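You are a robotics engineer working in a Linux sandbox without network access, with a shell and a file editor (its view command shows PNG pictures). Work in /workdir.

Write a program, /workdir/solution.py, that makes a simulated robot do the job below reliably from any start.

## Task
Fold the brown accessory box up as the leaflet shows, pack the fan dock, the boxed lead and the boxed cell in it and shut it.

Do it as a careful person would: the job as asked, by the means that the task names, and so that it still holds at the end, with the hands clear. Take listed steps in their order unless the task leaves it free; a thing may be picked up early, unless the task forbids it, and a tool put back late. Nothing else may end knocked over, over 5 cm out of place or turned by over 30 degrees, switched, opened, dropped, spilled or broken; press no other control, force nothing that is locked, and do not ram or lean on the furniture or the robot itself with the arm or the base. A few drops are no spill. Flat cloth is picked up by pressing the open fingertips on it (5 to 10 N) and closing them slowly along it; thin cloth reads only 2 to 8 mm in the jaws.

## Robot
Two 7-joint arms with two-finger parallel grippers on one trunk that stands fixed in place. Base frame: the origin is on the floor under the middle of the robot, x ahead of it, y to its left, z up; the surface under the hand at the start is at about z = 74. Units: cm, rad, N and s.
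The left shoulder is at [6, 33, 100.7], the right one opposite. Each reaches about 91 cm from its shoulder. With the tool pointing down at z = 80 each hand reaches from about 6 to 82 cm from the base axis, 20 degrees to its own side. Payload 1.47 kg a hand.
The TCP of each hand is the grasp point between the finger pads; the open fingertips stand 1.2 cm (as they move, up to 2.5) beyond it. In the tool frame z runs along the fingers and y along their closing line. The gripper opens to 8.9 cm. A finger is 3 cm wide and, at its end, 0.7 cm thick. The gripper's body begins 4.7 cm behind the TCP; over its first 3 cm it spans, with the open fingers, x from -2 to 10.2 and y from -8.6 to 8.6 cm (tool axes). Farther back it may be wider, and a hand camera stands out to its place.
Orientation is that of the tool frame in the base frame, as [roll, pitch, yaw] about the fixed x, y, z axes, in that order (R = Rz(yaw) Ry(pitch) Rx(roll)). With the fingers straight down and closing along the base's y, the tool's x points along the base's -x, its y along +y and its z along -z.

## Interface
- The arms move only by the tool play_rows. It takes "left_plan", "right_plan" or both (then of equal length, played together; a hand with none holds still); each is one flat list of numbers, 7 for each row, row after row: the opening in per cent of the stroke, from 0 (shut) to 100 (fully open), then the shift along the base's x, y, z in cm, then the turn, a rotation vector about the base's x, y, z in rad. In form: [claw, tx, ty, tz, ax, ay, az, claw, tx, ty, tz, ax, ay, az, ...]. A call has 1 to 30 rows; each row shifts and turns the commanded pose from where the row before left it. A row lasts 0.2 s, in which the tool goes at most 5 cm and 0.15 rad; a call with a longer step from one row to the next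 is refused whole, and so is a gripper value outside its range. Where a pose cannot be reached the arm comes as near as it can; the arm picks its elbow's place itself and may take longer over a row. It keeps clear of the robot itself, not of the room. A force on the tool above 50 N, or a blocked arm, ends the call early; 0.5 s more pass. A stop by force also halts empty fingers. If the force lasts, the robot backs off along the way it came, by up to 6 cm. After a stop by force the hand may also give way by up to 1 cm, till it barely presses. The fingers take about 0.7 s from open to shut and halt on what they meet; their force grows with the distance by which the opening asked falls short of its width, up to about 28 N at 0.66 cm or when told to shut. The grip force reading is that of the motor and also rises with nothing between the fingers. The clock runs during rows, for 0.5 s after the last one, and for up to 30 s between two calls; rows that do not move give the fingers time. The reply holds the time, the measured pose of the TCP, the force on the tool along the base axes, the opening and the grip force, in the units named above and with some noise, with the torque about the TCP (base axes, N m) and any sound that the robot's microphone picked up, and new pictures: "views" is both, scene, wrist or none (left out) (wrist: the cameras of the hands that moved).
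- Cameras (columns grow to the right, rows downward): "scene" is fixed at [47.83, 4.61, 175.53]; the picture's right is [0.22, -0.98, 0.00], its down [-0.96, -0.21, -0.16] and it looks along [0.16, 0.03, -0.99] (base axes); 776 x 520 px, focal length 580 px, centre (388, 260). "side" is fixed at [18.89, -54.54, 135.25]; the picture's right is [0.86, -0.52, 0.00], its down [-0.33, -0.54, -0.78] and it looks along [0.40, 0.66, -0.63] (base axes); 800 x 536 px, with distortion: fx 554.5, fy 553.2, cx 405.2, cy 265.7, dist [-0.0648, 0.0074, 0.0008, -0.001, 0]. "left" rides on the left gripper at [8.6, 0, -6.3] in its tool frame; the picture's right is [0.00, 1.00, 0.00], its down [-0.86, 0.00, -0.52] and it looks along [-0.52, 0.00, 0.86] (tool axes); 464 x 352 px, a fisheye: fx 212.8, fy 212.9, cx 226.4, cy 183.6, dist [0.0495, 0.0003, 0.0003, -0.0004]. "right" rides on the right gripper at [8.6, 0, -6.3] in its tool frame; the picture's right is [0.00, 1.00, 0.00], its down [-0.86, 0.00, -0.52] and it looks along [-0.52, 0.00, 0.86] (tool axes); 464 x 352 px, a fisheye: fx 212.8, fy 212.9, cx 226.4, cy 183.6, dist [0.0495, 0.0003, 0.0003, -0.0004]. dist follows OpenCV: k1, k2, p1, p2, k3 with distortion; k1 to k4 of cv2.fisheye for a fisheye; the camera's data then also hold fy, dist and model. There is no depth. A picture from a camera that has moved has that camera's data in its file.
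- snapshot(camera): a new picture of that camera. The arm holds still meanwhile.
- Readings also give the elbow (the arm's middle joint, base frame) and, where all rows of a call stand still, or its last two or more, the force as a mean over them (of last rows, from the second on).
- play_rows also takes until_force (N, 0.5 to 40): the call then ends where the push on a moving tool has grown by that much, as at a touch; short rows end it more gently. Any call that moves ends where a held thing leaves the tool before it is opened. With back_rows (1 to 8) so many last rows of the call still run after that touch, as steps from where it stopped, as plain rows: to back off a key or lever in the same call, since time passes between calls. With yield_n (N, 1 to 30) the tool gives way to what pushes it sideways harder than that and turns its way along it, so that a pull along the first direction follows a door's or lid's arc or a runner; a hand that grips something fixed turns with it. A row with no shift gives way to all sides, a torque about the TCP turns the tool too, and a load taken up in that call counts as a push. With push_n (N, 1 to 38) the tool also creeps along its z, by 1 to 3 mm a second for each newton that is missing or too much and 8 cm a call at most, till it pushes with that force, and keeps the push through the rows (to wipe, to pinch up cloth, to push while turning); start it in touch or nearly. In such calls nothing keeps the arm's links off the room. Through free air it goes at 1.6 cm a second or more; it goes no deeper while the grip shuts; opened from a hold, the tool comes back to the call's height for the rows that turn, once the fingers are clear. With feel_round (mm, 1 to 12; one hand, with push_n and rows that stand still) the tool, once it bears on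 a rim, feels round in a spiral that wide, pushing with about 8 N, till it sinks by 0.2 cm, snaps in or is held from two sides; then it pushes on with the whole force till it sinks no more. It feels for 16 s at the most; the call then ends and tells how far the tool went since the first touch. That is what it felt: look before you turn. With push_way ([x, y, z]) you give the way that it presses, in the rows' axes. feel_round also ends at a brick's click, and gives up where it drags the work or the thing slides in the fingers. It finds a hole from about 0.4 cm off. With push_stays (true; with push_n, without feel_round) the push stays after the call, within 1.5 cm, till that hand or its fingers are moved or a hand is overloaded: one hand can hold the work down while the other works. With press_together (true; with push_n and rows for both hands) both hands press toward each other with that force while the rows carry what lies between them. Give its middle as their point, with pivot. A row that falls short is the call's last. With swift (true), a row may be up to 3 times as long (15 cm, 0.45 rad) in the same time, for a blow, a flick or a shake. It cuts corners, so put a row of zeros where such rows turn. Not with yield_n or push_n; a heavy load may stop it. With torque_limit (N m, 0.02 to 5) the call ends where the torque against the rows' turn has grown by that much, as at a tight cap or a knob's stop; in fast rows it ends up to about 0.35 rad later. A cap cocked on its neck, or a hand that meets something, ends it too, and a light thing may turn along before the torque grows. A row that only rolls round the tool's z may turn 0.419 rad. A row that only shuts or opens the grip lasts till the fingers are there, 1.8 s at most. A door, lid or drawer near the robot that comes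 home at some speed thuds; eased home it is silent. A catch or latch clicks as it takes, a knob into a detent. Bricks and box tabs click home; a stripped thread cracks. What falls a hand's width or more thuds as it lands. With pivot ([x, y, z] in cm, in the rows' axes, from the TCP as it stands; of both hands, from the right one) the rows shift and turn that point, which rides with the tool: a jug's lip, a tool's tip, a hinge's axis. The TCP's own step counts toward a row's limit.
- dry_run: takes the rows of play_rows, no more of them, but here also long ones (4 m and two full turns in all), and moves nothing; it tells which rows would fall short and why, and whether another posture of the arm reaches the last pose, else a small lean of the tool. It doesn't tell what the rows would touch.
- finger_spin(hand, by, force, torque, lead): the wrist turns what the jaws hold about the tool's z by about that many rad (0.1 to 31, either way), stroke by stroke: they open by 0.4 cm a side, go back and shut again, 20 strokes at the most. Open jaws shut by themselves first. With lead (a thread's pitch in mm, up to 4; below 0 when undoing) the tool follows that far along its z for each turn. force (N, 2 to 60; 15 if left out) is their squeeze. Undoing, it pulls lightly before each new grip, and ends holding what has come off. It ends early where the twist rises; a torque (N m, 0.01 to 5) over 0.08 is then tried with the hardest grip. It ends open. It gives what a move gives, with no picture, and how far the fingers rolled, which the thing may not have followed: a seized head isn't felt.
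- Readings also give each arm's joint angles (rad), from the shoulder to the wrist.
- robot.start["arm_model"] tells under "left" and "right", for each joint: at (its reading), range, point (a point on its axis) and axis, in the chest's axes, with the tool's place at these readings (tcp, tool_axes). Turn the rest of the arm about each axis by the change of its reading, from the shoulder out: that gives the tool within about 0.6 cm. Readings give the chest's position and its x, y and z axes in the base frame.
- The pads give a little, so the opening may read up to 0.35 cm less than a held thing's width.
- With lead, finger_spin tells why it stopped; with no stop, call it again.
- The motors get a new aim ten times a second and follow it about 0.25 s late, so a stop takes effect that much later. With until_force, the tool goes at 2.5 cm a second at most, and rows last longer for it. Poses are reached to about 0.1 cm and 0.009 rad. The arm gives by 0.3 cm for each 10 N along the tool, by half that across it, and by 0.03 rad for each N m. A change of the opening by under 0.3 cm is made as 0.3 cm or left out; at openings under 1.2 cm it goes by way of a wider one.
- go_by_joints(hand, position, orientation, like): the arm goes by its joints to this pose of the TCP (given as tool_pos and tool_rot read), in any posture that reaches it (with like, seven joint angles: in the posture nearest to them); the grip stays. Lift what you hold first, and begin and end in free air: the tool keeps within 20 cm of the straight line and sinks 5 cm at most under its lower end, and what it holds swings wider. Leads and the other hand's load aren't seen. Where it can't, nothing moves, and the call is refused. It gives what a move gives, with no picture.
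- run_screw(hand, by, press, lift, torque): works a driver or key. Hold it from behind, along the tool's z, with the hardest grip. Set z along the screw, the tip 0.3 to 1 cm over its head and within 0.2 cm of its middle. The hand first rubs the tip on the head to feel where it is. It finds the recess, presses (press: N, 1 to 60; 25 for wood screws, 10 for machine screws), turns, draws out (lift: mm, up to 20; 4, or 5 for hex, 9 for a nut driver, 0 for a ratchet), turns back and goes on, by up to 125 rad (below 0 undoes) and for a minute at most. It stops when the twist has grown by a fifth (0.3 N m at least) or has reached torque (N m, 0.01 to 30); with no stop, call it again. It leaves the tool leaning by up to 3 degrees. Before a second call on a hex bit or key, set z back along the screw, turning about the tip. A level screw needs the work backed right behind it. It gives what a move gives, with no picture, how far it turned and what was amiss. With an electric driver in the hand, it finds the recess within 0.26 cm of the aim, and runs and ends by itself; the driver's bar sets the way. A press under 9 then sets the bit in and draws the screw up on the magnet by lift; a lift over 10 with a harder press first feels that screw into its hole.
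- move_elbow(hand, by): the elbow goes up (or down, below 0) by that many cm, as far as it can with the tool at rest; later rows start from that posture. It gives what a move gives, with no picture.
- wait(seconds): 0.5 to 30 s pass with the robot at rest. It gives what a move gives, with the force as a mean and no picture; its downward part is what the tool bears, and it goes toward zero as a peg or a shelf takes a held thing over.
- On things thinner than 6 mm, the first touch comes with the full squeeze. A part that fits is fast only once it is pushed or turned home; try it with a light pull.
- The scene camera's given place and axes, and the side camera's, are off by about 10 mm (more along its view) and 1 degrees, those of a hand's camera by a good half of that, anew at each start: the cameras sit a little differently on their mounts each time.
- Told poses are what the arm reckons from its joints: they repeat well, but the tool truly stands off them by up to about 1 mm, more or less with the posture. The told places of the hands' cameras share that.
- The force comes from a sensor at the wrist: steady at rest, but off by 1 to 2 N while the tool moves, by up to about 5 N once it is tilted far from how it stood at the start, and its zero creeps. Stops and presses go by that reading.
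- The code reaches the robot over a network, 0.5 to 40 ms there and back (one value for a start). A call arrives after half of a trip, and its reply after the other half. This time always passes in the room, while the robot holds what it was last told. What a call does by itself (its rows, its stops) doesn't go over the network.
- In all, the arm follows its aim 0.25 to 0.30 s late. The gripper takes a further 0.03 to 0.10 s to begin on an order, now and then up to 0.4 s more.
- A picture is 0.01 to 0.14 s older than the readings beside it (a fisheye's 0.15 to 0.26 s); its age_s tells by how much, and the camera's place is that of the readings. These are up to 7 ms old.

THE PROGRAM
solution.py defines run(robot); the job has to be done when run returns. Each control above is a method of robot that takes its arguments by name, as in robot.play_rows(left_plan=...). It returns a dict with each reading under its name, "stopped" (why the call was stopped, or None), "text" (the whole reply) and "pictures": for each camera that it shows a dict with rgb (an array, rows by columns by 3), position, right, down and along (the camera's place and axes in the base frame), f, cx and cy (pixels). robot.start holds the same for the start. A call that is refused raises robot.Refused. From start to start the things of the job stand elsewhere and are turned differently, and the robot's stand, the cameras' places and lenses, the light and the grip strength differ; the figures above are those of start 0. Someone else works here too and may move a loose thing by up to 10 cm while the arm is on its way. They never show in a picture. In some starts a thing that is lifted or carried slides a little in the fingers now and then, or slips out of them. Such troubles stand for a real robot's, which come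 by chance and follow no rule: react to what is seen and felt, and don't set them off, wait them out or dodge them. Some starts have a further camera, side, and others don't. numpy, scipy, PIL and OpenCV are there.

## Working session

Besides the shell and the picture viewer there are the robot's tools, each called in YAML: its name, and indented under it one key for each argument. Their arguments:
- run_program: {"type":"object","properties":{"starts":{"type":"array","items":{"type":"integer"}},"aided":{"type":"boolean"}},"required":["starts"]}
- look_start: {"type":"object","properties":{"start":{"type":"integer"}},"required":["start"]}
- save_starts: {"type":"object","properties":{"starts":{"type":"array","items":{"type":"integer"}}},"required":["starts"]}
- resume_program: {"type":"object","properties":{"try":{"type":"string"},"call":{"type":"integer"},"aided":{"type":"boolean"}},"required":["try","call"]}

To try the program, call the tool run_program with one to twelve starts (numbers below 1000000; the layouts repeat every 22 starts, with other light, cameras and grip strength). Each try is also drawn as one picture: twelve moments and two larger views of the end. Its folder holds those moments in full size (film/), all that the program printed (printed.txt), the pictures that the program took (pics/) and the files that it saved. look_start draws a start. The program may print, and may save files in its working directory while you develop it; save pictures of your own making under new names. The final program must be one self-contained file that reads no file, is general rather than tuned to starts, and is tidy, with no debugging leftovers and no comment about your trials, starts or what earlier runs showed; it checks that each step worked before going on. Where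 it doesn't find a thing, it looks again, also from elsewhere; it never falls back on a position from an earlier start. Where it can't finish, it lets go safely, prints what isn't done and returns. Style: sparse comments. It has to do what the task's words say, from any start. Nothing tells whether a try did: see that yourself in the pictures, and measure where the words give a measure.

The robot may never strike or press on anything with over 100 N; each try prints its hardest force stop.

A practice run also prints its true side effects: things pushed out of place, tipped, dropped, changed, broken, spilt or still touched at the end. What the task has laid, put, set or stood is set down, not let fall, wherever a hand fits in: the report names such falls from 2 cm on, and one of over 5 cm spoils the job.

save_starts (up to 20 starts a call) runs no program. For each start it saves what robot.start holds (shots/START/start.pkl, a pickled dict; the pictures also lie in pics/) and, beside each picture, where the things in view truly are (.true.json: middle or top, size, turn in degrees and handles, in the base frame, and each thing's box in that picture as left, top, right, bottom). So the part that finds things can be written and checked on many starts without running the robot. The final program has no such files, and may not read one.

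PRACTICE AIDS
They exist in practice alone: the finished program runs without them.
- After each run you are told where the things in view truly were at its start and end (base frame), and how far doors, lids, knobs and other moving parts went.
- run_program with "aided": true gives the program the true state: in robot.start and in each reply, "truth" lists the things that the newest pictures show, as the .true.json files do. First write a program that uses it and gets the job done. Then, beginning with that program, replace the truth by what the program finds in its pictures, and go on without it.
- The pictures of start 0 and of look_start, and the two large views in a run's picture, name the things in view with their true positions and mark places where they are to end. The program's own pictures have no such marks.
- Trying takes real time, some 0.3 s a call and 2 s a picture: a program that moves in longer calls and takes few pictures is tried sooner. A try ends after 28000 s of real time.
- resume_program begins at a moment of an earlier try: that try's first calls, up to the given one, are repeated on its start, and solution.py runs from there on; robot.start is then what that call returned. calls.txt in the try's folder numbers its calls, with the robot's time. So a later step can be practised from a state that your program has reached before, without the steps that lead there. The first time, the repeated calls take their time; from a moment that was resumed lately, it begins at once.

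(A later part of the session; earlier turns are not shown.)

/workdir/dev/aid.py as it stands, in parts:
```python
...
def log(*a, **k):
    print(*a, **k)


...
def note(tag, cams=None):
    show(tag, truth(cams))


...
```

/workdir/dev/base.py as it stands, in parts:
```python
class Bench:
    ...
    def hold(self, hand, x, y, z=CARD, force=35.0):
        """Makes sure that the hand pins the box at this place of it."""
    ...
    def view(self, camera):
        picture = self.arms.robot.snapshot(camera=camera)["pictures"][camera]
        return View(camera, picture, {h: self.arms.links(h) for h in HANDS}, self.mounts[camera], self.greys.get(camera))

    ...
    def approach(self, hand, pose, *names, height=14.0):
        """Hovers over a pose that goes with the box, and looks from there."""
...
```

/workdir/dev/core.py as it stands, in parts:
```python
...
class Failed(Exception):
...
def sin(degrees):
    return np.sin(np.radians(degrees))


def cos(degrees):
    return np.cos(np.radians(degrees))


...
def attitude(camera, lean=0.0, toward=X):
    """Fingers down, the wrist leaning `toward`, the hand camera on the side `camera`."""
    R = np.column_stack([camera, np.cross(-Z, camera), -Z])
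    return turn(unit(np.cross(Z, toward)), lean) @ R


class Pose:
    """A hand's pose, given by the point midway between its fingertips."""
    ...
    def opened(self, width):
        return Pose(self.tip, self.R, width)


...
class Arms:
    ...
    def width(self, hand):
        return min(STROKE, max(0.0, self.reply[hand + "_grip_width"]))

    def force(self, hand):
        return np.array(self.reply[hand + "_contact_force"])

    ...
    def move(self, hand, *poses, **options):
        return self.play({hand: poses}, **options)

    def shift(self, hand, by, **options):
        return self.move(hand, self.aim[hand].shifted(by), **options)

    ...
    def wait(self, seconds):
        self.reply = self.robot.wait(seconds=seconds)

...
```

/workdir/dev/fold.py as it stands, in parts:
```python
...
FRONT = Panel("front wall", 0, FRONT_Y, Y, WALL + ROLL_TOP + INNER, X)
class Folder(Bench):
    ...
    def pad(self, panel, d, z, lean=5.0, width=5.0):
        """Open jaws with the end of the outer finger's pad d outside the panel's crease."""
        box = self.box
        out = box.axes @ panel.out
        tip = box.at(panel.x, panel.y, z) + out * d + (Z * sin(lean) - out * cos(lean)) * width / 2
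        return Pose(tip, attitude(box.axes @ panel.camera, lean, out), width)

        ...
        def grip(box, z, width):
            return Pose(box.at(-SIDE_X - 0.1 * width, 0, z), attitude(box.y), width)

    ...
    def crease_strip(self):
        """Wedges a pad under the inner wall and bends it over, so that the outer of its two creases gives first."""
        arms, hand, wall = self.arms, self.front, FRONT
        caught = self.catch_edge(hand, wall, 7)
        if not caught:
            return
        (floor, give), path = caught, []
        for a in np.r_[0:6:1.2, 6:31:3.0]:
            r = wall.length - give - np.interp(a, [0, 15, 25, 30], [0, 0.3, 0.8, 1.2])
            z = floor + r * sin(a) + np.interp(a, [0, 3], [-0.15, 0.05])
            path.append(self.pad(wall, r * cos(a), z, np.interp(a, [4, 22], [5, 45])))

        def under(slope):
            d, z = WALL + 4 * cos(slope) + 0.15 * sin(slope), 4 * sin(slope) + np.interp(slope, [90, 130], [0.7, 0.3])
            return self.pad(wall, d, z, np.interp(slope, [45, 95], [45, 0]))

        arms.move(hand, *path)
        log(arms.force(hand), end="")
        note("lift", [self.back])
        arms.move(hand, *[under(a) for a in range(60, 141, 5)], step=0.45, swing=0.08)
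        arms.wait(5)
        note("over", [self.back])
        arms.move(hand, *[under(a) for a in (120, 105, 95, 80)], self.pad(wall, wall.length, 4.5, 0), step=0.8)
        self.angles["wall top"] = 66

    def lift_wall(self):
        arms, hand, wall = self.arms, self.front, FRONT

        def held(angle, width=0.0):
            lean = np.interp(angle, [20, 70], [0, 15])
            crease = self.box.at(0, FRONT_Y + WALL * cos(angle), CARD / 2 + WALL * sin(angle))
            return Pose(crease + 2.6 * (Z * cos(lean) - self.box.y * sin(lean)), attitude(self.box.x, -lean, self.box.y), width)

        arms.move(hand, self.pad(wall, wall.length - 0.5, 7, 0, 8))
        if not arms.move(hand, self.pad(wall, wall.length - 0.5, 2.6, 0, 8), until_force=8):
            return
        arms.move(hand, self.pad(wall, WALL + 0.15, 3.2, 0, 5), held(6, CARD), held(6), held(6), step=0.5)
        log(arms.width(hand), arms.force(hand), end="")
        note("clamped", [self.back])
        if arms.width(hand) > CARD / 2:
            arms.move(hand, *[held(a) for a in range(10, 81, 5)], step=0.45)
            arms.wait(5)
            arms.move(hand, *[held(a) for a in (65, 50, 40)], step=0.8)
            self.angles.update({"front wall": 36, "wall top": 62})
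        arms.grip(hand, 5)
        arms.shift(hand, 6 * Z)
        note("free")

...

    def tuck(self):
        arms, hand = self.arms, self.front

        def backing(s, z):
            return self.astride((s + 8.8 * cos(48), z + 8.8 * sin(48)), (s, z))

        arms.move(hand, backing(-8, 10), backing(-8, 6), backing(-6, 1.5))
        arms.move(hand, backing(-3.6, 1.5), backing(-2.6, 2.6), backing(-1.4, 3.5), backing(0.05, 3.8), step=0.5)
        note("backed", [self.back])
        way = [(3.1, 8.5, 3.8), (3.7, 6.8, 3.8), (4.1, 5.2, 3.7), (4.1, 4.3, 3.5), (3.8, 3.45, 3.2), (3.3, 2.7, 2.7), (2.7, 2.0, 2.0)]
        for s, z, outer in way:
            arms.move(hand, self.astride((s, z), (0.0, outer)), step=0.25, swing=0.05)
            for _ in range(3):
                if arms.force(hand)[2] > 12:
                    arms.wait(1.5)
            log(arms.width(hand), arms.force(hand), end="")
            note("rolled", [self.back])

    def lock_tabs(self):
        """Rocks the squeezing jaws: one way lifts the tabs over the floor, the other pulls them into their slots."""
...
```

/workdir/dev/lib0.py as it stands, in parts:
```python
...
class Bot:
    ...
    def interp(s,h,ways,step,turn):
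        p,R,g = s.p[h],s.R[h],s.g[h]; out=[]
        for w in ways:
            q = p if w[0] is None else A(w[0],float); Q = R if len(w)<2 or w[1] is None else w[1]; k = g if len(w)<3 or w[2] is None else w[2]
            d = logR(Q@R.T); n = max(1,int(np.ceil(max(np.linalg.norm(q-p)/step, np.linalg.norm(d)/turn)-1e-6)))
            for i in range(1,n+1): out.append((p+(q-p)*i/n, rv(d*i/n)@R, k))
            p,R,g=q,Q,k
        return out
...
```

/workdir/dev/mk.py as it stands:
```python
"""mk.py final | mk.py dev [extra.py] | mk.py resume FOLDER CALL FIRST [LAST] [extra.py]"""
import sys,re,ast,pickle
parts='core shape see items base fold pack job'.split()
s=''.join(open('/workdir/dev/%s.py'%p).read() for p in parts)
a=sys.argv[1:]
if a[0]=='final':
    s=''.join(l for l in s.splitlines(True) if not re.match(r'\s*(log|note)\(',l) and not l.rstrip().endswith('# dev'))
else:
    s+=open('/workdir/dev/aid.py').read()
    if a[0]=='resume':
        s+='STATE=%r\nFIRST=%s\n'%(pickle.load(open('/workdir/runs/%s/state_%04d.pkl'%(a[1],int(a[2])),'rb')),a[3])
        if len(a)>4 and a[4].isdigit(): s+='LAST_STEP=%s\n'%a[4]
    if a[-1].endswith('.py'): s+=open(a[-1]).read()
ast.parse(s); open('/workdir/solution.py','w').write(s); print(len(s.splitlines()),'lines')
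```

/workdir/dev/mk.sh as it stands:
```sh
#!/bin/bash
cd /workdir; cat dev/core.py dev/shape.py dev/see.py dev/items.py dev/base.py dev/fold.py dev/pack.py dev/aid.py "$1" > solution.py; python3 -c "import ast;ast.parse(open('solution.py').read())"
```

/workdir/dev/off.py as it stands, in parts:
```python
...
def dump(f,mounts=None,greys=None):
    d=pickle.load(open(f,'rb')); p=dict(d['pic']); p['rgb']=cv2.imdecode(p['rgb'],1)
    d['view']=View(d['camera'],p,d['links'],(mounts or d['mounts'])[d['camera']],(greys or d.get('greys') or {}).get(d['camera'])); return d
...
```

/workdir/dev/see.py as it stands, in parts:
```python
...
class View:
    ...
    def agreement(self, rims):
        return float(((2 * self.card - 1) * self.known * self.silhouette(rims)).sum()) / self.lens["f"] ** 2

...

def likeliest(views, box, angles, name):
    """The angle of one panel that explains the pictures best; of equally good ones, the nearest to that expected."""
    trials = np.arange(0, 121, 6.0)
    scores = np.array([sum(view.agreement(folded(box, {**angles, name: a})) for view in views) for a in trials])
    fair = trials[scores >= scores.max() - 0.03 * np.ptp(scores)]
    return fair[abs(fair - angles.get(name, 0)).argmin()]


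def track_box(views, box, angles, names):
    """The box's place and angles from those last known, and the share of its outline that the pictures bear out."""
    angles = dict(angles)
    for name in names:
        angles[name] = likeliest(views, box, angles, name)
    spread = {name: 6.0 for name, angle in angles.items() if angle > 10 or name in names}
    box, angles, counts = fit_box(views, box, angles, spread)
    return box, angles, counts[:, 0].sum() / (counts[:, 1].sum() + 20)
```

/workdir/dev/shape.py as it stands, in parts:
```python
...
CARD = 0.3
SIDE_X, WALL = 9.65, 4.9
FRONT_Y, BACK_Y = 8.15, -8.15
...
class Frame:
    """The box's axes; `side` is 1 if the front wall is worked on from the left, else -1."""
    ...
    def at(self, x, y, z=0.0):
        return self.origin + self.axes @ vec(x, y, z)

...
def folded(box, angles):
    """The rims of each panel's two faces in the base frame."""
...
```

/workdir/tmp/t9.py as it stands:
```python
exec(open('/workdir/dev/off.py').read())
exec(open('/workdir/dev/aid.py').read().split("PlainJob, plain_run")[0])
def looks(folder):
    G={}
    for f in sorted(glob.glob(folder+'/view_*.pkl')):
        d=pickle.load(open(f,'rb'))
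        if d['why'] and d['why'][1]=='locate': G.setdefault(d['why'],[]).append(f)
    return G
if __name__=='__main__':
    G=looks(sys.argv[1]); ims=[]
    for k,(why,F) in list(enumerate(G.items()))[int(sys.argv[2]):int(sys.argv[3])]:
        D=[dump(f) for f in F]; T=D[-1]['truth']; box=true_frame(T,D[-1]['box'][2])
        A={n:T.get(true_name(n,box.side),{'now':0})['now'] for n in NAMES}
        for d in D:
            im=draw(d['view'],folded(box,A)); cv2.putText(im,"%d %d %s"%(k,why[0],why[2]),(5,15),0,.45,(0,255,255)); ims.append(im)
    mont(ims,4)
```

run_program:
  starts: [20,16,2,17]
  aided: true

```text
start 20: the program ran to its end; ended at 902 s after 662 calls; force stops 2, the hardest at 52 N; side effects: none; picture: runs/066_start20/film.png
truly, at the start (base frame, cm): brown accessory box middle [67.4, 7.9, 74.1], turned 143.0 degrees; fan dock middle [71.7, 33.6, 75.0], turned -106.0 degrees; brown accessory box inside top [67.3, 7.8, 74.3], turned 143.0 degrees; boxed lead middle [54.5, 26.5, 74.9], turned -167.0 degrees; boxed cell middle [70.8, -36.9, 75.0], turned -158.0 degrees; brown accessory box lid flap middle [49.0, -16.3, 74.1], turned to 0.0 degrees (shut 90.0, open 0.0); brown accessory box right lid wing middle [45.8, -2.2, 74.1], turned to 0.0 degrees (shut 90.0, open 0.0); brown accessory box lid middle [54.8, -8.6, 74.1], turned to 0.0 degrees (shut 90.0, open 0.0); brown accessory box right side middle [57.7, 15.2, 74.1], turned to 0.0 degrees (shut 90.0, open 0.0); brown accessory box right front ear middle [64.2, 23.8, 74.1], turned to -0.0 degrees (shut 90.0, open 0.0); brown accessory box right back ear middle [51.3, 6.8, 74.1], turned to 0.0 degrees (shut 90.0, open 0.0); brown accessory box left lid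 wing middle [63.5, -15.6, 74.1], turned to 0.0 degrees (shut 90.0, open 0.0); brown accessory box back wall middle [60.9, -0.6, 74.1], turned to -0.0 degrees (shut 90.0, open 0.0); brown accessory box left back ear middle [70.6, -7.8, 74.1], turned to 0.0 degrees (shut 90.0, open 0.0); brown accessory box front wall middle [73.8, 16.4, 74.1], turned to -0.0 degrees (shut 90.0, open 0.0); brown accessory box wall top middle [75.5, 18.6, 74.1], turned to -0.0 degrees (shut 90.0, open 0.0)
truly, at the end (base frame, cm): brown accessory box middle [55.8, 5.8, 74.1], turned -179.0 degrees; fan dock middle [71.7, 33.6, 75.0], turned -106.0 degrees; brown accessory box inside top [55.8, 5.6, 74.3], turned -179.0 degrees; boxed lead middle [57.0, 43.1, 74.9], turned -167.0 degrees; boxed cell middle [70.8, -36.9, 75.0], turned -158.0 degrees; brown accessory box lid flap middle [56.5, -24.6, 74.3], turned to 0.0 degrees (shut 90.0, open 0.0); brown accessory box wall top middle [55.6, 17.0, 78.4], turned to 34.1 degrees (shut 90.0, open 0.0); brown accessory box right front ear middle [48.4, 13.9, 77.0], turned to 80.1 degrees (shut 90.0, open 0.0); brown accessory box inner wall middle [55.6, 14.8, 79.5], turned to 73.4 degrees (shut 90.0, open 0.0); brown accessory box right lid wing middle [45.2, -15.5, 74.3], turned to -0.0 degrees (shut 90.0, open 0.0); brown accessory box front wall middle [55.6, 15.5, 76.1], turned to 51.7 degrees (shut 90.0, open 0.0); brown accessory box lid middle [56.3, -14.9, 74.3], turned to -1.3 degrees (shut 90.0, open 0.0); brown accessory box left front ear middle [62.8, 14.2, 77.0], turned to 80.2 degrees (shut 90.0, open 0.0); brown accessory box right side middle [45.8, 5.6, 76.6], turned to 80.6 degrees (shut 90.0, open 0.0); brown accessory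 box right back ear middle [48.7, -2.2, 77.0], turned to 90.4 degrees (shut 90.0, open 0.0); brown accessory box left lid wing middle [67.4, -15.0, 74.3], turned to 0.4 degrees (shut 90.0, open 0.0)
truly, parts that move: brown accessory box lid flap turns from 90 (shut) to 0 (open) degrees: 0 at the start, 0 to 0 on the way, 0 at the end; brown accessory box right lid wing turns from 90 (shut) to 0 (open) degrees: 0 at the start, 0 to 0 on the way, -0 at the end; brown accessory box lid turns from 90 (shut) to 0 (open) degrees: 0 at the start, -1.3 to 1.9 on the way, -1.3 at the end; brown accessory box right side turns from 90 (shut) to 0 (open) degrees: 0 at the start, 0 to 135.8 on the way, 80.6 at the end; brown accessory box right front ear turns from 90 (shut) to 0 (open) degrees: -0 at the start, -2.7 to 136 on the way, 80.1 at the end; brown accessory box right back ear turns from 90 (shut) to 0 (open) degrees: 0 at the start, -2.7 to 155.4 on the way, 90.4 at the end; brown accessory box left lid wing turns from 90 (shut) to 0 (open) degrees: 0 at the start, 0 to 0.5 on the way, 0.4 at the end; brown accessory box back wall turns from 90 (shut) to 0 (open) degrees: -0 at the start, -0.1 to 7.3 on the way, 1.4 at the end
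Could not roll the front wall over and lock it: the inner wall's tabs did not click into their slots
Could not roll the front wall over and lock it: the inner wall's tabs did not click into their slots
Could not roll the front wall over and lock it: the inner wall's tabs did not click into their slots
Could not roll the front wall over and lock it: the inner wall's tabs did not click into their slots
Not done: roll the front wall over and lock it; crease the lid's wings and flap; raise the back wall and the lid; pack the fan dock; pack the boxed lead; pack t

start 16: the program ran to its end; ended at 982 s after 686 calls; force stops 0; side effects: none; picture: runs/066_start16/film.png
truly, at the start (base frame, cm): brown accessory box middle [61.2, 18.3, 74.1], turned 146.0 degrees; fan dock middle [65.5, 48.2, 75.0], turned 16.0 degrees; brown accessory box inside top [61.1, 18.1, 74.3], turned 146.0 degrees; boxed lead middle [83.9, 41.8, 74.9], turned 7.0 degrees; boxed cell middle [78.4, -25.8, 75.0], turned -6.0 degrees; brown accessory box lid middle [49.6, 1.1, 74.1], turned to 0.0 degrees (shut 90.0, open 0.0); brown accessory box lid flap middle [44.2, -7.0, 74.1], turned to 0.0 degrees (shut 90.0, open 0.0); brown accessory box left lid wing middle [58.6, -5.4, 74.1], turned to 0.0 degrees (shut 90.0, open 0.0); brown accessory box right lid wing middle [40.2, 7.0, 74.1], turned to 0.0 degrees (shut 90.0, open 0.0); brown accessory box back wall middle [55.2, 9.4, 74.1], turned to -0.0 degrees (shut 90.0, open 0.0); brown accessory box right front ear middle [57.1, 33.9, 74.1], turned to -0.0 degrees (shut 90.0, open 0.0); brown accessory box right side middle [51.1, 25.0, 74.1], turned to 0.0 degrees (shut 90.0, open 0.0); brown accessory box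 left back ear middle [65.3, 2.8, 74.1], turned to 0.0 degrees (shut 90.0, open 0.0); brown accessory box right back ear middle [45.2, 16.2, 74.1], turned to 0.0 degrees (shut 90.0, open 0.0); brown accessory box front wall middle [67.1, 27.1, 74.1], turned to -0.0 degrees (shut 90.0, open 0.0); brown accessory box wall top middle [68.6, 29.4, 74.1], turned to -0.0 degrees (shut 90.0, open 0.0)
truly, at the end (base frame, cm): brown accessory box middle [53.5, 6.0, 74.1], turned -179.0 degrees; fan dock middle [58.4, 6.1, 75.3], turned 1.0 degrees; brown accessory box inside top [53.5, 5.9, 74.3], turned -179.0 degrees; boxed lead middle [50.5, 8.5, 75.2], turned 1.0 degrees; boxed cell middle [50.3, 3.1, 75.3], turned 1.0 degrees; brown accessory box wall top middle [53.3, 13.9, 79.1], turned to 80.7 degrees (shut 90.0, open 0.0); brown accessory box right front ear middle [46.6, 13.7, 76.6], turned to 89.6 degrees (shut 90.0, open 0.0); brown accessory box front wall middle [53.3, 14.2, 76.6], turned to 89.5 degrees (shut 90.0, open 0.0); brown accessory box lid flap middle [53.3, 13.0, 77.6], turned to 88.8 degrees (shut 90.0, open 0.0); brown accessory box inner wall middle [53.3, 13.5, 76.8], turned to 98.3 degrees (shut 90.0, open 0.0); brown accessory box left front ear middle [60.1, 14.0, 76.6], turned to 89.6 degrees (shut 90.0, open 0.0); brown accessory box right lid wing middle [44.5, 5.5, 77.5], turned to 97.3 degrees (shut 90.0, open 0.0); brown accessory box right side middle [43.8, 5.8, 76.6], turned to 89.5 degrees (shut 90.0, open 0.0); brown accessory box lid middle [53.5, 5.3, 79.3], turned to 90.5 degrees (shut 90.0, open 0.0); brown accessory box right back ear middle [46.7, -1.9, 76.6], turned to 89.9 degrees (shut 90.0, open 0.0); brown accessory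 box back wall middle [53.7, -2.2, 76.6], turned to 87.3 degrees (shut 90.0, open 0.0)
truly, parts that move: brown accessory box lid turns from 90 (shut) to 0 (open) degrees: 0 at the start, -0.7 to 91.6 on the way, 90.5 at the end; brown accessory box lid flap turns from 90 (shut) to 0 (open) degrees: 0 at the start, 0 to 141.6 on the way, 88.8 at the end; brown accessory box left lid wing turns from 90 (shut) to 0 (open) degrees: 0 at the start, 0 to 162.2 on the way, 96.3 at the end; brown accessory box right lid wing turns from 90 (shut) to 0 (open) degrees: 0 at the start, -0.1 to 163.8 on the way, 97.3 at the end; brown accessory box back wall turns from 90 (shut) to 0 (open) degrees: -0 at the start, -0.5 to 90.6 on the way, 87.3 at the end; brown accessory box right front ear turns from 90 (shut) to 0 (open) degrees: -0 at the start, -5.7 to 134.4 on the way, 89.6 at the end; brown accessory box right side turns from 90 (shut) to 0 (open) degrees: 0 at the start, 0 to 137.3 on the way, 89.5 at the end; brown accessory box left back ear turns from 90 (shut) to 0 (open) degrees: 0 at the start, -2.5 to 158.4 on the way, 90.1 at the end
The box is folded, packed and shut.

start 2: the program ran to its end; ended at 988 s after 681 calls; force stops 0; side effects: none; picture: runs/066_start2/film.png
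truly, at the start (base frame, cm): brown accessory box middle [57.3, 18.5, 74.1], turned 177.0 degrees; fan dock middle [77.6, 35.4, 75.0], turned 60.0 degrees; brown accessory box inside top [57.3, 18.3, 74.3], turned 177.0 degrees; boxed lead middle [45.1, 39.1, 74.9], turned -141.0 degrees; boxed cell middle [48.6, -23.4, 75.0], turned 56.0 degrees; brown accessory box right front ear middle [45.7, 29.8, 74.1], turned to -0.0 degrees (shut 90.0, open 0.0); brown accessory box right side middle [45.2, 19.0, 74.1], turned to 0.0 degrees (shut 90.0, open 0.0); brown accessory box wall top middle [57.9, 31.9, 74.1], turned to -0.0 degrees (shut 90.0, open 0.0); brown accessory box inner wall middle [58.1, 34.6, 74.1], turned to -0.0 degrees (shut 90.0, open 0.0); brown accessory box front wall middle [57.8, 29.1, 74.1], turned to -0.0 degrees (shut 90.0, open 0.0); brown accessory box right lid wing middle [45.3, -2.0, 74.1], turned to 0.0 degrees (shut 90.0, open 0.0); brown accessory box right back ear middle [44.8, 8.5, 74.1], turned to 0.0 degrees (shut 90.0, open 0.0); brown accessory box lid middle [56.4, -2.2, 74.1], turned to 0.0 degrees (shut 90.0, open 0.0); brown accessory box lid flap middle [56.0, -11.8, 74.1], turned to 0.0 degrees (shut 90.0, open 0.0); brown accessory box left front ear middle [69.9, 28.7, 74.1], turned to -0.0 degrees (shut 90.0, open 0.0); brown accessory box back wall middle [56.9, 7.9, 74.1], turned to -0.0 degrees (shut 90.0, open 0.0)
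truly, at the end (base frame, cm): brown accessory box middle [54.0, 5.9, 74.1], turned -179.0 degrees; brown accessory box inside top [54.1, 5.7, 74.3], turned -179.0 degrees; boxed lead middle [50.8, 8.1, 75.2], turned -180.0 degrees; boxed cell middle [51.0, 3.3, 75.3], turned -180.0 degrees; brown accessory box right front ear middle [47.2, 13.7, 76.6], turned to 89.6 degrees (shut 90.0, open 0.0); brown accessory box wall top middle [54.0, 13.7, 79.1], turned to 81.4 degrees (shut 90.0, open 0.0); brown accessory box front wall middle [54.0, 14.1, 76.6], turned to 89.5 degrees (shut 90.0, open 0.0); brown accessory box lid flap middle [54.0, 12.9, 77.7], turned to 89.1 degrees (shut 90.0, open 0.0); brown accessory box inner wall middle [54.0, 13.4, 76.7], turned to 97.7 degrees (shut 90.0, open 0.0); brown accessory box right lid wing middle [45.1, 5.5, 77.5], turned to 97.6 degrees (shut 90.0, open 0.0); brown accessory box right side middle [44.4, 5.8, 76.6], turned to 89.4 degrees (shut 90.0, open 0.0); brown accessory box lid middle [54.1, 5.2, 79.4], turned to 90.1 degrees (shut 90.0, open 0.0); brown accessory box right back ear middle [47.2, -2.0, 76.6], turned to 90.4 degrees (shut 90.0, open 0.0); brown accessory box back wall middle [54.1, -2.4, 76.6], turned to 87.3 degrees (shut 90.0, open 0.0); brown accessory box left lid wing middle [63.0, 5.7, 77.5], turned to 98.3 degrees (shut 90.0, open 0.0); brown accessory box left side middle [63.7, 6.0, 76.6], turned to 89.4 degrees (shut 90.0, open 0.0)
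truly, parts that move: brown accessory box right front ear turns from 90 (shut) to 0 (open) degrees: -0 at the start, -4.5 to 134.9 on the way, 89.6 at the end; brown accessory box right side turns from 90 (shut) to 0 (open) degrees: 0 at the start, 0 to 136.7 on the way, 89.4 at the end; brown accessory box wall top turns from 90 (shut) to 0 (open) degrees: -0 at the start, -0 to 126.3 on the way, 81.4 at the end; brown accessory box inner wall turns from 90 (shut) to 0 (open) degrees: -0 at the start, -1.9 to 108.3 on the way, 97.7 at the end; brown accessory box front wall turns from 90 (shut) to 0 (open) degrees: -0 at the start, -0 to 91.2 on the way, 89.5 at the end; brown accessory box right lid wing turns from 90 (shut) to 0 (open) degrees: 0 at the start, 0 to 164.3 on the way, 97.6 at the end; brown accessory box right back ear turns from 90 (shut) to 0 (open) degrees: 0 at the start, -4.5 to 156.3 on the way, 90.4 at the end; brown accessory box lid turns from 90 (shut) to 0 (open) degrees: 0 at the start, -0.3 to 91.4 on the way, 90.1 at the end
The box is folded, packed and shut.

start 17: the program ran to its end; ended at 947 s after 665 calls; force stops 0; side effects: none; picture: runs/066_start17/film.png
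truly, at the start (base frame, cm): brown accessory box middle [56.8, -7.0, 74.1], turned 176.0 degrees; fan dock middle [63.1, 23.7, 75.0], turned 93.0 degrees; brown accessory box inside top [56.8, -7.1, 74.3], turned 176.0 degrees; boxed lead middle [49.3, 20.2, 74.9], turned -150.0 degrees; boxed cell middle [66.6, -43.3, 75.0], turned 151.0 degrees; brown accessory box lid middle [55.5, -27.6, 74.1], turned to 0.0 degrees (shut 90.0, open 0.0); brown accessory box left lid wing middle [66.5, -28.7, 74.1], turned to 0.0 degrees (shut 90.0, open 0.0); brown accessory box lid flap middle [54.8, -37.3, 74.1], turned to 0.0 degrees (shut 90.0, open 0.0); brown accessory box right front ear middle [45.5, 4.6, 74.1], turned to -0.0 degrees (shut 90.0, open 0.0); brown accessory box back wall middle [56.1, -17.6, 74.1], turned to -0.0 degrees (shut 90.0, open 0.0); brown accessory box inner wall middle [57.9, 9.2, 74.1], turned to -0.0 degrees (shut 90.0, open 0.0); brown accessory box left back ear middle [68.2, -18.3, 74.1], turned to 0.0 degrees (shut 90.0, open 0.0); brown accessory box wall top middle [57.7, 6.4, 74.1], turned to -0.0 degrees (shut 90.0, open 0.0); brown accessory box right lid wing middle [44.4, -27.2, 74.1], turned to 0.0 degrees (shut 90.0, open 0.0); brown accessory box front wall middle [57.5, 3.6, 74.1], turned to -0.0 degrees (shut 90.0, open 0.0); brown accessory box right back ear middle [44.1, -16.7, 74.1], turned to 0.0 degrees (shut 90.0, open 0.0)
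truly, at the end (base frame, cm): brown accessory box middle [54.1, 5.8, 74.1], turned 180.0 degrees; fan dock middle [58.9, 5.6, 75.3], turned 89.0 degrees; boxed lead middle [51.1, 8.3, 75.2], turned 179.0 degrees; boxed cell middle [50.9, 3.0, 75.3], turned 179.0 degrees; brown accessory box wall top middle [54.2, 13.6, 79.1], turned to 82.1 degrees (shut 90.0, open 0.0); brown accessory box front wall middle [54.2, 14.0, 76.6], turned to 89.5 degrees (shut 90.0, open 0.0); brown accessory box lid flap middle [54.2, 12.8, 77.4], turned to 88.3 degrees (shut 90.0, open 0.0); brown accessory box inner wall middle [54.2, 13.3, 76.7], turned to 97.0 degrees (shut 90.0, open 0.0); brown accessory box left front ear middle [60.9, 13.6, 76.6], turned to 89.6 degrees (shut 90.0, open 0.0); brown accessory box right lid wing middle [45.2, 5.5, 77.4], turned to 98.0 degrees (shut 90.0, open 0.0); brown accessory box right side middle [44.5, 5.8, 76.6], turned to 89.5 degrees (shut 90.0, open 0.0); brown accessory box lid middle [54.1, 5.1, 79.2], turned to 91.1 degrees (shut 90.0, open 0.0); brown accessory box back wall middle [54.1, -2.5, 76.6], turned to 87.4 degrees (shut 90.0, open 0.0); brown accessory box left lid wing middle [63.1, 5.4, 77.4], turned to 96.4 degrees (shut 90.0, open 0.0); brown accessory box left side middle [63.8, 5.7, 76.6], turned to 89.5 degrees (shut 90.0, open 0.0); brown accessory box left back ear middle [61.0, -2.1, 76.6], turned to 90.2 degrees (shut 90.0, open 0.0)
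truly, parts that move: brown accessory box lid turns from 90 (shut) to 0 (open) degrees: 0 at the start, -0.6 to 91.9 on the way, 91.1 at the end; brown accessory box left lid wing turns from 90 (shut) to 0 (open) degrees: 0 at the start, 0 to 162.6 on the way, 96.4 at the end; brown accessory box lid flap turns from 90 (shut) to 0 (open) degrees: 0 at the start, 0 to 140.1 on the way, 88.3 at the end; brown accessory box right front ear turns from 90 (shut) to 0 (open) degrees: -0 at the start, -4.2 to 134.7 on the way, 89.6 at the end; brown accessory box back wall turns from 90 (shut) to 0 (open) degrees: -0 at the start, -0.2 to 90.6 on the way, 87.4 at the end; brown accessory box inner wall turns from 90 (shut) to 0 (open) degrees: -0 at the start, -1.5 to 109.1 on the way, 97 at the end; brown accessory box left back ear turns from 90 (shut) to 0 (open) degrees: 0 at the start, -1.7 to 157.3 on the way, 90.2 at the end; brown accessory box wall top turns from 90 (shut) to 0 (open) degrees: -0 at the start, -0 to 127.5 on the way, 82.1 at the end
The box is folded, packed and shut.
```

```bash
cd /workdir; grep -h "pressed\|NOTE" runs/066_start20/log.txt | cut -c1-170 | head -14; echo; sed -n '/== roll/,$p' runs/066_start20/log.txt | cut -c1-170 | head -75; grep -h "bent by" runs/066*/log.txt | tr '\n' ' '
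```

```text
   pressed [-14.6  -8.2  35.6] 1.368NOTE 56 play_rows ['stopped in row 7 (right hand): the arm was blocked; the commanded pose is now the measured one']
   pressed [-14.5  -9.1  36.1] 1.922   hold [-3.7 -0.6 35.7] [-2.67 -1.91  0.68]
   pressed [-6.5  1.8 14.7] 2.018   hold [-0.8 -0.2 15.1] [0.15 1.94 0.74]
   pressed [-14.1  -8.8  35.8] 1.833   hold [-3.3 -0.4 34.9] [ 0.29 -3.39  0.68]
NOTE 291 play_rows ['stopped in row 1 (right hand): the force on the tool passed its limit at 50 N (the readings are from after the stop); the commanded pose is now the m
   pressed [-13.9  -7.1  34.3] 1.84   hold [-4.2 -2.  35.3] [ 0.27 -3.46  0.66]
NOTE 465 play_rows ['stopped in row 3 (right hand): the force on the tool passed its limit at 52 N (the readings are from after the stop); the commanded pose is now the m
   pressed [-15.   -7.9  34.9] 1.841   hold [-3.8 -0.4 36.4] [ 0.16 -3.49  0.68]
   pressed [-13.3  -7.5  34.3] 1.815   hold [-3.9 -1.6 35.6] [ 0.28 -3.17  0.68]

== roll the front wall over and lock it
   located 0.85 err [0.01 0.01] 0.2 FBE 80/94 [look #258]  
   located 0.88 err [0.1  0.04] 0.0 FBE 81/94 FW 2/-0 WT -4/-0 [look #265]  
   floor 0.02 True (-0.01 -0.03 5 4) (-0.05 -0.04 7 3)[-0.8  2.3  0.2] [lift #273]  FW=11 WT=30 IW=11
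 [over #276]  nS=76 fS=76 nFE=82 fFE=82 FW=66 WT=23 IW=6
   located 0.85 err [0.1  0.01] 0.1 FBE 80/94 FW 10/34 WT 55/16 [look #283]  nFE=77 fFE=77 FW=34 WT=16
0.41 [  1.5 -10.9   0. ] [clamped #287]  FW=36 WT=36 IW=16
NOTE 291 play_rows ['stopped in row 1 (right hand): the force on the tool passed its limit at 50 N (the readings are from after the stop); the commanded pose is now the m
 [free #294] 55.6 6.1 -180 t0 nS=74 FW=42 WT=17 IW=4
   located 0.90 err [ 0.04 -0.02] 0.1 FBE 80/94 FW 25/42 WT 50/17 [look #300]  
 [backed #303] 55.7 5.8 -179 t1 nFE=86 fFE=86 FW=80 WT=13 IW=2
5.68 [-1.4  1.1 -0.2] [rolled #306] 55.8 4.7 -180 t1 nFE=82 fFE=82 FW=68
4.93 [-1.2  1.5 -0.1] [rolled #308] 55.8 4.6 -180 t2 FW=65 BW=2
4.39 [-1.8  1.9  0. ] [rolled #310] 55.7 4.6 -180 t1 FW=67
4.11 [-0.5  0.9 -0.2] [rolled #312] 55.7 4.2 -180 t1 
3.84 [-0.5  0.6  0.3] [rolled #314] 55.8 3.6 -179 t0 nFE=80 fFE=80 FW=62 WT=18 IW=4 BW=0
3.23 [-0.7  0.5  0.4] [rolled #316] 55.8 3.0 -179 t0 FW=59 WT=20
2.75 [-3.3  2.4  5.5] [rolled #318] 55.8 2.9 -179 t0 nFE=77 fFE=77 FW=54 WT=25 IW=8
1.9 [-3.6  0.5 14.2] [squeezed #327] 55.8 3.0 180 t0 WT=29 IW=1
1.9 [-3.3  0.1 12.2] [squeezed #336]  FW=52
1.97 [-3.  -0.1 10.2] [squeezed #345] 55.8 2.9 -180 t0 WT=31
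2.01 [-4.9 -0.7 10.8] [squeezed #355] 55.8 2.9 180 t0 fS=74
 [locked #358] 55.7 2.7 -180 t0 FW=45 WT=23 IW=5
Could not roll the front wall over and lock it: the inner wall's tabs did not click into their slots
   located 0.86 err [ 0.02 -0.03] -0.0 FBE 80/93 WT 74/23 IW 44/5 [look #368]  
   located 0.81 err [-0.05 -0.04] 0.1 WT 72/23 IW 42/5 [look #375]  
   side 0.27   located 0.82 err [-0.05 -0.06] -0.0 FW 55/41 WT 72/23 IW 43/4 [look #386] 55.6 6.1 180 t0 nS=81 FW=41
   pressed [-13.9  -7.1  34.3] 1.84   hold [-4.2 -2.  35.3] [ 0.27 -3.46  0.66]
   located 0.77 err [ 0.11 -0.05] -0.0 WT 71/23 IW 42/4 [look #398]  
   located 0.78 err [ 0.14 -0.04] -0.1 FW 28/41 WT 47/23 IW 44/4 [look #404]  
 [backed #407]  nS=76 nFE=88 fFE=88 FW=86
6.12 [-3.7  3.7  8.8] [rolled #409]  
5.81 [-5.   3.3 10.1] [rolled #411]  FW=81 WT=39 IW=13
5.58 [-4.2  2.7  7.9] [rolled #413]  nS=78 fS=76 nFE=90 fFE=93 WT=50 IW=23
5.37 [-4.6  4.1 11.1] [rolled #415]  WT=44 IW=40
5.13 [-4.6  3.5 12.1] [rolled #420] 55.7 6.1 180 t0 fS=79 WT=32 IW=61
5.03 [-3.   1.5 11.9] [rolled #424]  nS=80 fS=81 nFE=88 WT=26 IW=76
4.93 [-2.6 -1.7 11.9] [rolled #427]  FW=83 WT=22 IW=86
4.69 [  3.1 -12.5   5.7] [squeezed #436]  nS=85 fS=85 fFE=88 IW=97
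4.59 [  3.4 -12.8   3.8] [squeezed #445] 55.7 6.2 -180 t0 IW=101
4.56 [  0.5 -13.3   3.7] [squeezed #454]  
4.56 [ -0.9 -13.5   3.8] [squeezed #463]  
NOTE 465 play_rows ['stopped in row 3 (right hand): the force on the tool passed its limit at 52 N (the readings are from after the stop); the commanded pose is now the m
 [locked #466] 55.9 5.5 -179 t8 nS=81 fS=81 nFE=83 fFE=83 FW=61 WT=20 IW=88 BW=5 LID=2
Could not roll the front wall over and lock it: the inner wall's tabs did not click into their slots
   located 0.98 err [0.05 0.  ] 0.2 WT 65/21 IW 43/63 [look #477] 55.6 5.6 -179 t0 nFE=79 fFE=79 FW=48 IW=63 LID=-1
   pressed [-15.   -7.9  34.9] 1.841   hold [-3.8 -0.4 36.4] [ 0.16 -3.49  0.68]
   located 0.90 err [ 0.14 -0.09] -0.1 WT 60/21 IW 40/63 [look #486] 55.6 5.7 -179 t0 BW=1
   located 0.90 err [ 0.1 -0.1] 0.0 FW 48/48 WT 49/21 IW 39/63 [look #492]  
 [backed #495] 55.7 5.7 -179 t0 nS=78 fS=78 nFE=91 fFE=90 FW=87
5.68 [-2.8  3.4  3.1] [rolled #497] 55.7 5.6 -179 t0 FW=89 IW=60
4.83 [-0.8  3.4  0.4] [rolled #499]  
4.35 [-0.6  1.8  3.7] [rolled #501]  nS=79 nFE=94 fFE=94 FW=91 WT=22 IW=71
4.15 [-3.7  3.   9.9] [rolled #503]  fS=80 WT=19 IW=83
3.94 [-4.   2.9 12. ] [rolled #505]  nS=81 WT=21 IW=92
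3.43 [-1.1  2.1  7.8] [rolled #508]  nS=84 fS=84 nFE=92 fFE=92 WT=29 IW=100
2.86 [-1.   2.6  7.6] [rolled #511]  nS=86 fS=86 WT=40 IW=105
0.92 [-2.1 -1.2  0.6] [squeezed #520] 55.7 5.7 -179 t0 nS=88 fS=88 nFE=90 fFE=90 WT=59 IW=120
 [pulled #523]  
0.92 [0.  1.3 3.8] [squeezed #532]  
 [pulled #535]  
0.92 [-3.3  3.2  0.7] [squeezed #544]  
 [pulled #547]  
0.92 [-3.9  2.   0.8] [squeezed #556]  
 [pulled #559]  
 [locked #562]  nS=81 fS=81 nFE=80 fFE=80 FW=52 WT=34 IW=73
Could not roll the front wall over and lock it: the inner wall's tabs did not click into their slots
   located 0.97 err [ 0.1  -0.08] -0.1 WT 73/34 IW 44/73 [look #572]  
   pressed [-13.3  -7.5  34.3] 1.815   hold [-3.9 -1.6 35.6] [ 0.28 -3.17  0.68]
   located 0.90 err [ 0.04 -0.09] 0.1 WT 71/34 IW 44/73 [look #581] 55.8 5.7 -179 t0 
   located 0.88 err [ 0.05 -0.08] 0.1 FW 53/52 WT 17/34 IW 48/73 [look #587]  
 [backed #590]  nFE=93 fFE=93 FW=88 WT=29 IW=67
5.71 [-2.5  3.   2.2] [rolled #592]  FW=90
4.83 [-1.5  3.7  1.8] [rolled #594]  
4.35 [-1.2  3.8  1.2] [rolled #596]  
   bent by 0.0215    bent by 0.0232    bent by 0.0323    bent by 0.0322    bent by 0.0262    bent by 0.0281    bent by 0.0289    bent by 0.0272    bent by 0.0337    bent by 0.0346    bent by 0.0252    bent by 0.0287    bent by 0.0216    bent by 0.0276    bent by 0.0261    bent by 0.0256 
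```

```bash
cd /workdir && for f in runs/06[456]*/log.txt; do echo $f | cut -c6-16 | tr '\n' ' '; grep -h -A3 "\[lift #" $f | head -4 | sed 's/located.*\] [-0-9.]* //; s/[nf]S=[0-9]*//g; s/[nf]FE=[0-9]*//g; s/ #[0-9]*//g; s/floor//; s/True//' | tr -s ' ' | tr '\n' ' ' | cut -c1-260; done
```

```text
064_start13 064_start18  0.08 (-0.12 4 4) (-0.16 7 4) (-0.19 8 5)[-0.1 -3.2 -0.8] [lift] FW=10 WT=31 IW=12  [over] FW=7 WT=126  FW=2 WT=72 IW=5 0.32 [ 2.5 -1.4 0.1] [clamped] WT=83 
064_start9/  0.06 (-0.12 3 4) (-0.19 8 4)[0.5 3.7 0.9] [lift] FW=5 WT=36 IW=14  [over] FW=15 WT=130 IW=9  FW=10 WT=70 IW=3 0.28 [ 0.2 -2.3 0.7] [clamped] WT=76 
065_start13  0.08 (-0.05 0.01 5 3) (-0.08 -0.01 8 3)[-0.6 5.3 3.5] [lift] FW=2 WT=40 IW=17  [over] FW=8 WT=128 IW=11  FW=3 WT=74 IW=4 0.28 [1.4 0.2 0.8] [clamped] WT=82 
065_start15  0.03 (-0.11 0.02 5 3) (-0.16 -0.00 7 5)[2. 3.6 0.3] [lift] FW=10 WT=32 IW=11  [over] 45.7 6.2 -179 t0 FW=7 WT=128  FW=3 WT=74 IW=4 0.29 [-0.8 0. -0.3] [clamped] WT=82 
065_start19  0.05 (-0.07 -0.02 5 5) (-0.15 -0.03 9 5)[-0.3 2.8 -0.3] [lift] FW=11 WT=33 IW=9  [over] FW=8 WT=129  FW=3 WT=74 IW=3 0.29 [-0.3 0. -0.1] [clamped] 46.2 6.0 -180 t0 FW=5 WT=83 
065_start20 066_start16  0.08 (-0.06 -0.00 5 4) (-0.11 -0.01 8 4)[-1. 3.5 1. ] [lift] FW=11 WT=30 IW=12  [over] WT=128  FW=6 WT=73 IW=4 0.32 [1.3 0.6 0.5] [clamped] WT=79 
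066_start17  0.05 (-0.12 0.01 3 4) (-0.19 0.00 8 5)[ 0.6 2.9 -1.5] [lift] FW=11 WT=30 IW=12  [over] FW=8 WT=128  FW=4 WT=73 IW=5 0.28 [ 0.1 -0.9 -0.6] [clamped] WT=81 
066_start2/  0.04 (-0.03 0.01 5 5) (-0.07 -0.01 8 5)[0.9 7.7 2.5] [lift] 53.6 5.9 -179 t0 WT=38 IW=18  [over] FW=6 WT=126 IW=12  FW=2 WT=72 IW=5 0.27 [-0.9 0.1 0. ] [clamped] WT=82 
066_start20  0.02 (-0.01 -0.03 5 4) (-0.05 -0.04 7 3)[-0.8 2.3 0.2] [lift] FW=11 WT=30 IW=11  [over] FW=66 WT=23 IW=6  FW=34 WT=16 0.41 [ 1.5 -10.9 0. ] [clamped] FW=36 WT=36 IW=16 
```

```bash
cd /workdir && cat > tmp/t17.py <<'E'
exec(open('/workdir/tmp/t9.py').read().split("if __name__")[0])
for folder in sys.argv[1:]:
  for why,F in looks(folder).items():
    if 'wall top' not in why[2]: continue
    D=[dump(f) for f in F]; V=[d['view'] for d in D]; T=D[-1]['truth']; box=Frame(*D[0]['box']); A=D[0]['angles']
    t=[T[n]['now'] for n in ('front wall','wall top','inner wall')]
    if t[0]<1: continue
    t0=time.time()
    fs,ws=np.arange(0,71,7),np.arange(0,101,10)
    S=np.array([[sum(100*v.agreement(folded(box,{**A,'front wall':f,'wall top':w,'inner wall':4})) for v in V) for w in ws] for f in fs]); S-=S.max()
    i,j=np.unravel_index(S.argmax(),S.shape)
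    print(folder[5:],why[0],np.round(t),'best',fs[i],ws[j],'other',*["%.2f"%S[a,b] for a,b in ((0,7),(1,7),(5,2),(5,6),(6,5))],'%.1fs'%(time.time()-t0))
E
python3 tmp/t17.py runs/06[456]*
```

```text
064_start18 284 [ 2. 72.  5.] best 0 80 other -0.15 -0.50 -1.48 -6.07 -7.60 0.6s
064_start18 301 [36. 59.  2.] best 35 70 other -6.28 -4.01 -6.94 -0.04 -1.32 0.6s
064_start9 333 [10. 70.  3.] best 7 70 other -0.74 0.00 -1.01 -4.84 -6.42 0.6s
064_start9 350 [42. 50.  2.] best 42 50 other -6.41 -3.83 -6.83 -0.25 0.00 0.6s
065_start13 295 [ 3. 74.  4.] best 0 80 other -2.38 -0.07 -3.95 -5.17 -6.72 0.6s
065_start13 312 [38. 58.  1.] best 42 50 other -8.36 -5.60 -9.28 -0.31 0.00 0.6s
065_start15 258 [ 3. 74.  4.] best 0 80 other -1.68 -0.20 -2.74 -6.11 -7.57 0.7s
065_start15 275 [38. 58.  1.] best 42 50 other -8.34 -6.26 -8.86 -0.20 0.00 0.9s
065_start19 260 [ 3. 74.  3.] best 7 70 other -2.26 0.00 -3.52 -5.56 -7.16 0.7s
065_start19 277 [37. 60. -0.] best 42 50 other -9.07 -6.64 -9.74 -0.61 0.00 0.7s
066_start16 296 [ 6. 73.  4.] best 7 80 other -3.13 -0.02 -3.29 -5.10 -6.99 0.6s
066_start16 313 [41. 53.  2.] best 42 50 other -11.71 -9.05 -12.12 -1.93 0.00 0.6s
066_start17 310 [ 4. 73.  5.] best 0 80 other -0.33 -0.44 -1.33 -7.20 -8.93 0.6s
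066_start17 327 [37. 58.  2.] best 35 60 other -6.58 -4.20 -7.24 0.00 -0.80 0.6s
066_start2 310 [ 2. 72.  5.] best 7 70 other -2.98 0.00 -4.70 -4.90 -6.37 0.6s
066_start2 327 [38. 54.  3.] best 42 60 other -10.02 -7.14 -11.25 -1.79 -0.02 0.6s
066_start20 279 [34. 16.  4.] best 42 0 other -2.60 -5.44 -1.03 -9.92 -11.71 0.7s
066_start20 296 [42. 17.  4.] best 35 30 other -5.18 -1.89 -5.05 -3.99 -5.77 0.6s
066_start20 400 [41. 23.  4.] best 49 10 other -6.93 -4.02 -7.42 -1.95 -3.68 0.6s
066_start20 488 [48. 21. 63.] best 49 60 other -11.93 -8.92 -12.61 -3.15 -1.44 0.6s
066_start20 583 [52. 34. 73.] best 49 70 other -12.27 -9.29 -12.93 -3.87 -2.13 0.6s
```

```bash
cd /workdir && python3 - <<'E'
s=open('dev/see.py').read()
old=s[s.index("def likeliest"):s.index("    spread = {name: 6.0")]
new='''def likeliest(views, box, angles, names):
    """The angles of the named panels that explain the pictures best; of equally good ones, the nearest to those expected."""
    trials = np.array(list(product(np.arange(0, 105, 8.0), repeat=len(names))))
    scores = np.array([sum(view.agreement(folded(box, {**angles, **dict(zip(names, trial))})) for view in views) for trial in trials])
    fair = trials[scores >= scores.max() - 0.03 ** len(names) * np.ptp(scores)]
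    return dict(zip(names, fair[abs(fair - [angles.get(name, 0) for name in names]).sum(1).argmin()]))


def track_box(views, box, angles, names):
    """The box's place and angles from those last known, and the share of its outline that the pictures bear out."""
    if names:
        angles = {**angles, **likeliest(views, box, angles, names)}
'''
s=s.replace(old,new)
open('dev/see.py','w').write(s)
s=open('dev/fold.py').read()
old=s[s.index("    def lift_wall(self):"):s.index("    def tuck(self):")]
new='''    def on_strip(self, angle, lean, r, width=0.0):
        """The jaws on the strip, r beyond its outer crease, with the front wall at this angle."""
        box = self.box
        crease = box.at(0, FRONT_Y + WALL * cos(angle), CARD / 2 + WALL * sin(angle))
        return Pose(crease + r * (Z * cos(lean) + box.y * sin(lean)), attitude(box.x, lean, box.y), width)

    def clamp_strip(self, way_in, way_out, way_back):
        """Shuts the jaws on the strip, takes it along a path, waits for the creases to set and lets go."""
        arms, hand = self.arms, self.front
        arms.move(hand, *way_in, *[way_in[-1].opened(0)] * 2, step=0.5)
        log(arms.width(hand), arms.force(hand), end="")
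        note("clamped", [self.back])
        if arms.width(hand) > CARD / 2 and arms.move(hand, *way_out, step=0.45, swing=0.06, until_force=25):
            arms.wait(5)
            log(arms.width(hand), arms.force(hand), end="")
            note("bent", [self.back])
            arms.move(hand, *way_back, step=0.8)
        arms.grip(hand, 5)
        arms.shift(hand, 6 * Z)
        note("free")

    def lift_wall(self):
        """Lifts the front wall by the strip, which already stands up."""
        def held(angle, width=0.0):
            return self.on_strip(angle, np.interp(angle, [20, 70], [0, -15]), 2.6, width)

        self.arms.move(self.front, self.pad(FRONT, FRONT.length - 0.5, 7, 0, 8))
        if self.arms.move(self.front, self.pad(FRONT, FRONT.length - 0.5, 2.6, 0, 8), until_force=8):
            self.clamp_strip([self.pad(FRONT, WALL + 0.15, 3.2, 0, 5), held(6, CARD)], [held(a) for a in range(10, 81, 5)], [held(a) for a in (65, 50, 40)])

    def bend_strip(self):
        """With the front wall up and the strip still straight: takes the strip over its inner crease and bends the outer one."""
        def held(k, width=0.0):
            return self.on_strip(60 - 42 * k, 15 - 53 * k, 0.55, width)

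        self.arms.move(self.front, self.pad(FRONT, FRONT.length + 0.5, 10, 20, 7))
        if self.arms.move(self.front, self.pad(FRONT, FRONT.length + 0.5, 4.8, 20, 7), until_force=8):
            self.clamp_strip([self.pad(FRONT, 2.7, 4.9, 15, 4), held(0, CARD)], [held(k) for k in np.linspace(0, 1, 12)], [held(0.55)])

    def roll_front(self):
        for _ in range(8):
            self.hold(self.back, 0, -3.5)
            self.approach(self.front, lambda: self.pad(FRONT, FRONT.length + 1.2, 0), "front wall", "wall top")
            self.hold(self.back, 0, -3.5)
            wall, top = self.angles["front wall"], self.angles["wall top"]
            if wall < 18:
                self.lift_wall() if top > 25 else self.crease_strip()
            elif top < 36:
                self.bend_strip()
            else:
                self.tuck()
                return self.lock_tabs()
        raise Failed("the front wall does not come up")

'''
s=s.replace(old,new)
s=s.replace('''        self.angles["wall top"] = 66
''','')
open('dev/fold.py','w').write(s)
E
sed -i 's/^    spread = {name: 6.0/    spread = {name: 6.0/' dev/see.py; sed -n '/^def likeliest/,$p' dev/see.py; ls runs/066_start20/state_02[5-9]*; python3 dev/mk.py resume 066_start20 283 6 6
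```

```text
def likeliest(views, box, angles, names):
    """The angles of the named panels that explain the pictures best; of equally good ones, the nearest to those expected."""
    trials = np.array(list(product(np.arange(0, 105, 8.0), repeat=len(names))))
    scores = np.array([sum(view.agreement(folded(box, {**angles, **dict(zip(names, trial))})) for view in views) for trial in trials])
    fair = trials[scores >= scores.max() - 0.03 ** len(names) * np.ptp(scores)]
    return dict(zip(names, fair[abs(fair - [angles.get(name, 0) for name in names]).sum(1).argmin()]))


def track_box(views, box, angles, names):
    """The box's place and angles from those last known, and the share of its outline that the pictures bear out."""
    if names:
        angles = {**angles, **likeliest(views, box, angles, names)}
    spread = {name: 6.0 for name, angle in angles.items() if angle > 10 or name in names}
    box, angles, counts = fit_box(views, box, angles, spread)
    return box, angles, counts[:, 0].sum() / (counts[:, 1].sum() + 20)
runs/066_start20/state_0254.pkl
runs/066_start20/state_0258.pkl
runs/066_start20/state_0265.pkl
runs/066_start20/state_0283.pkl
1671 lines
```

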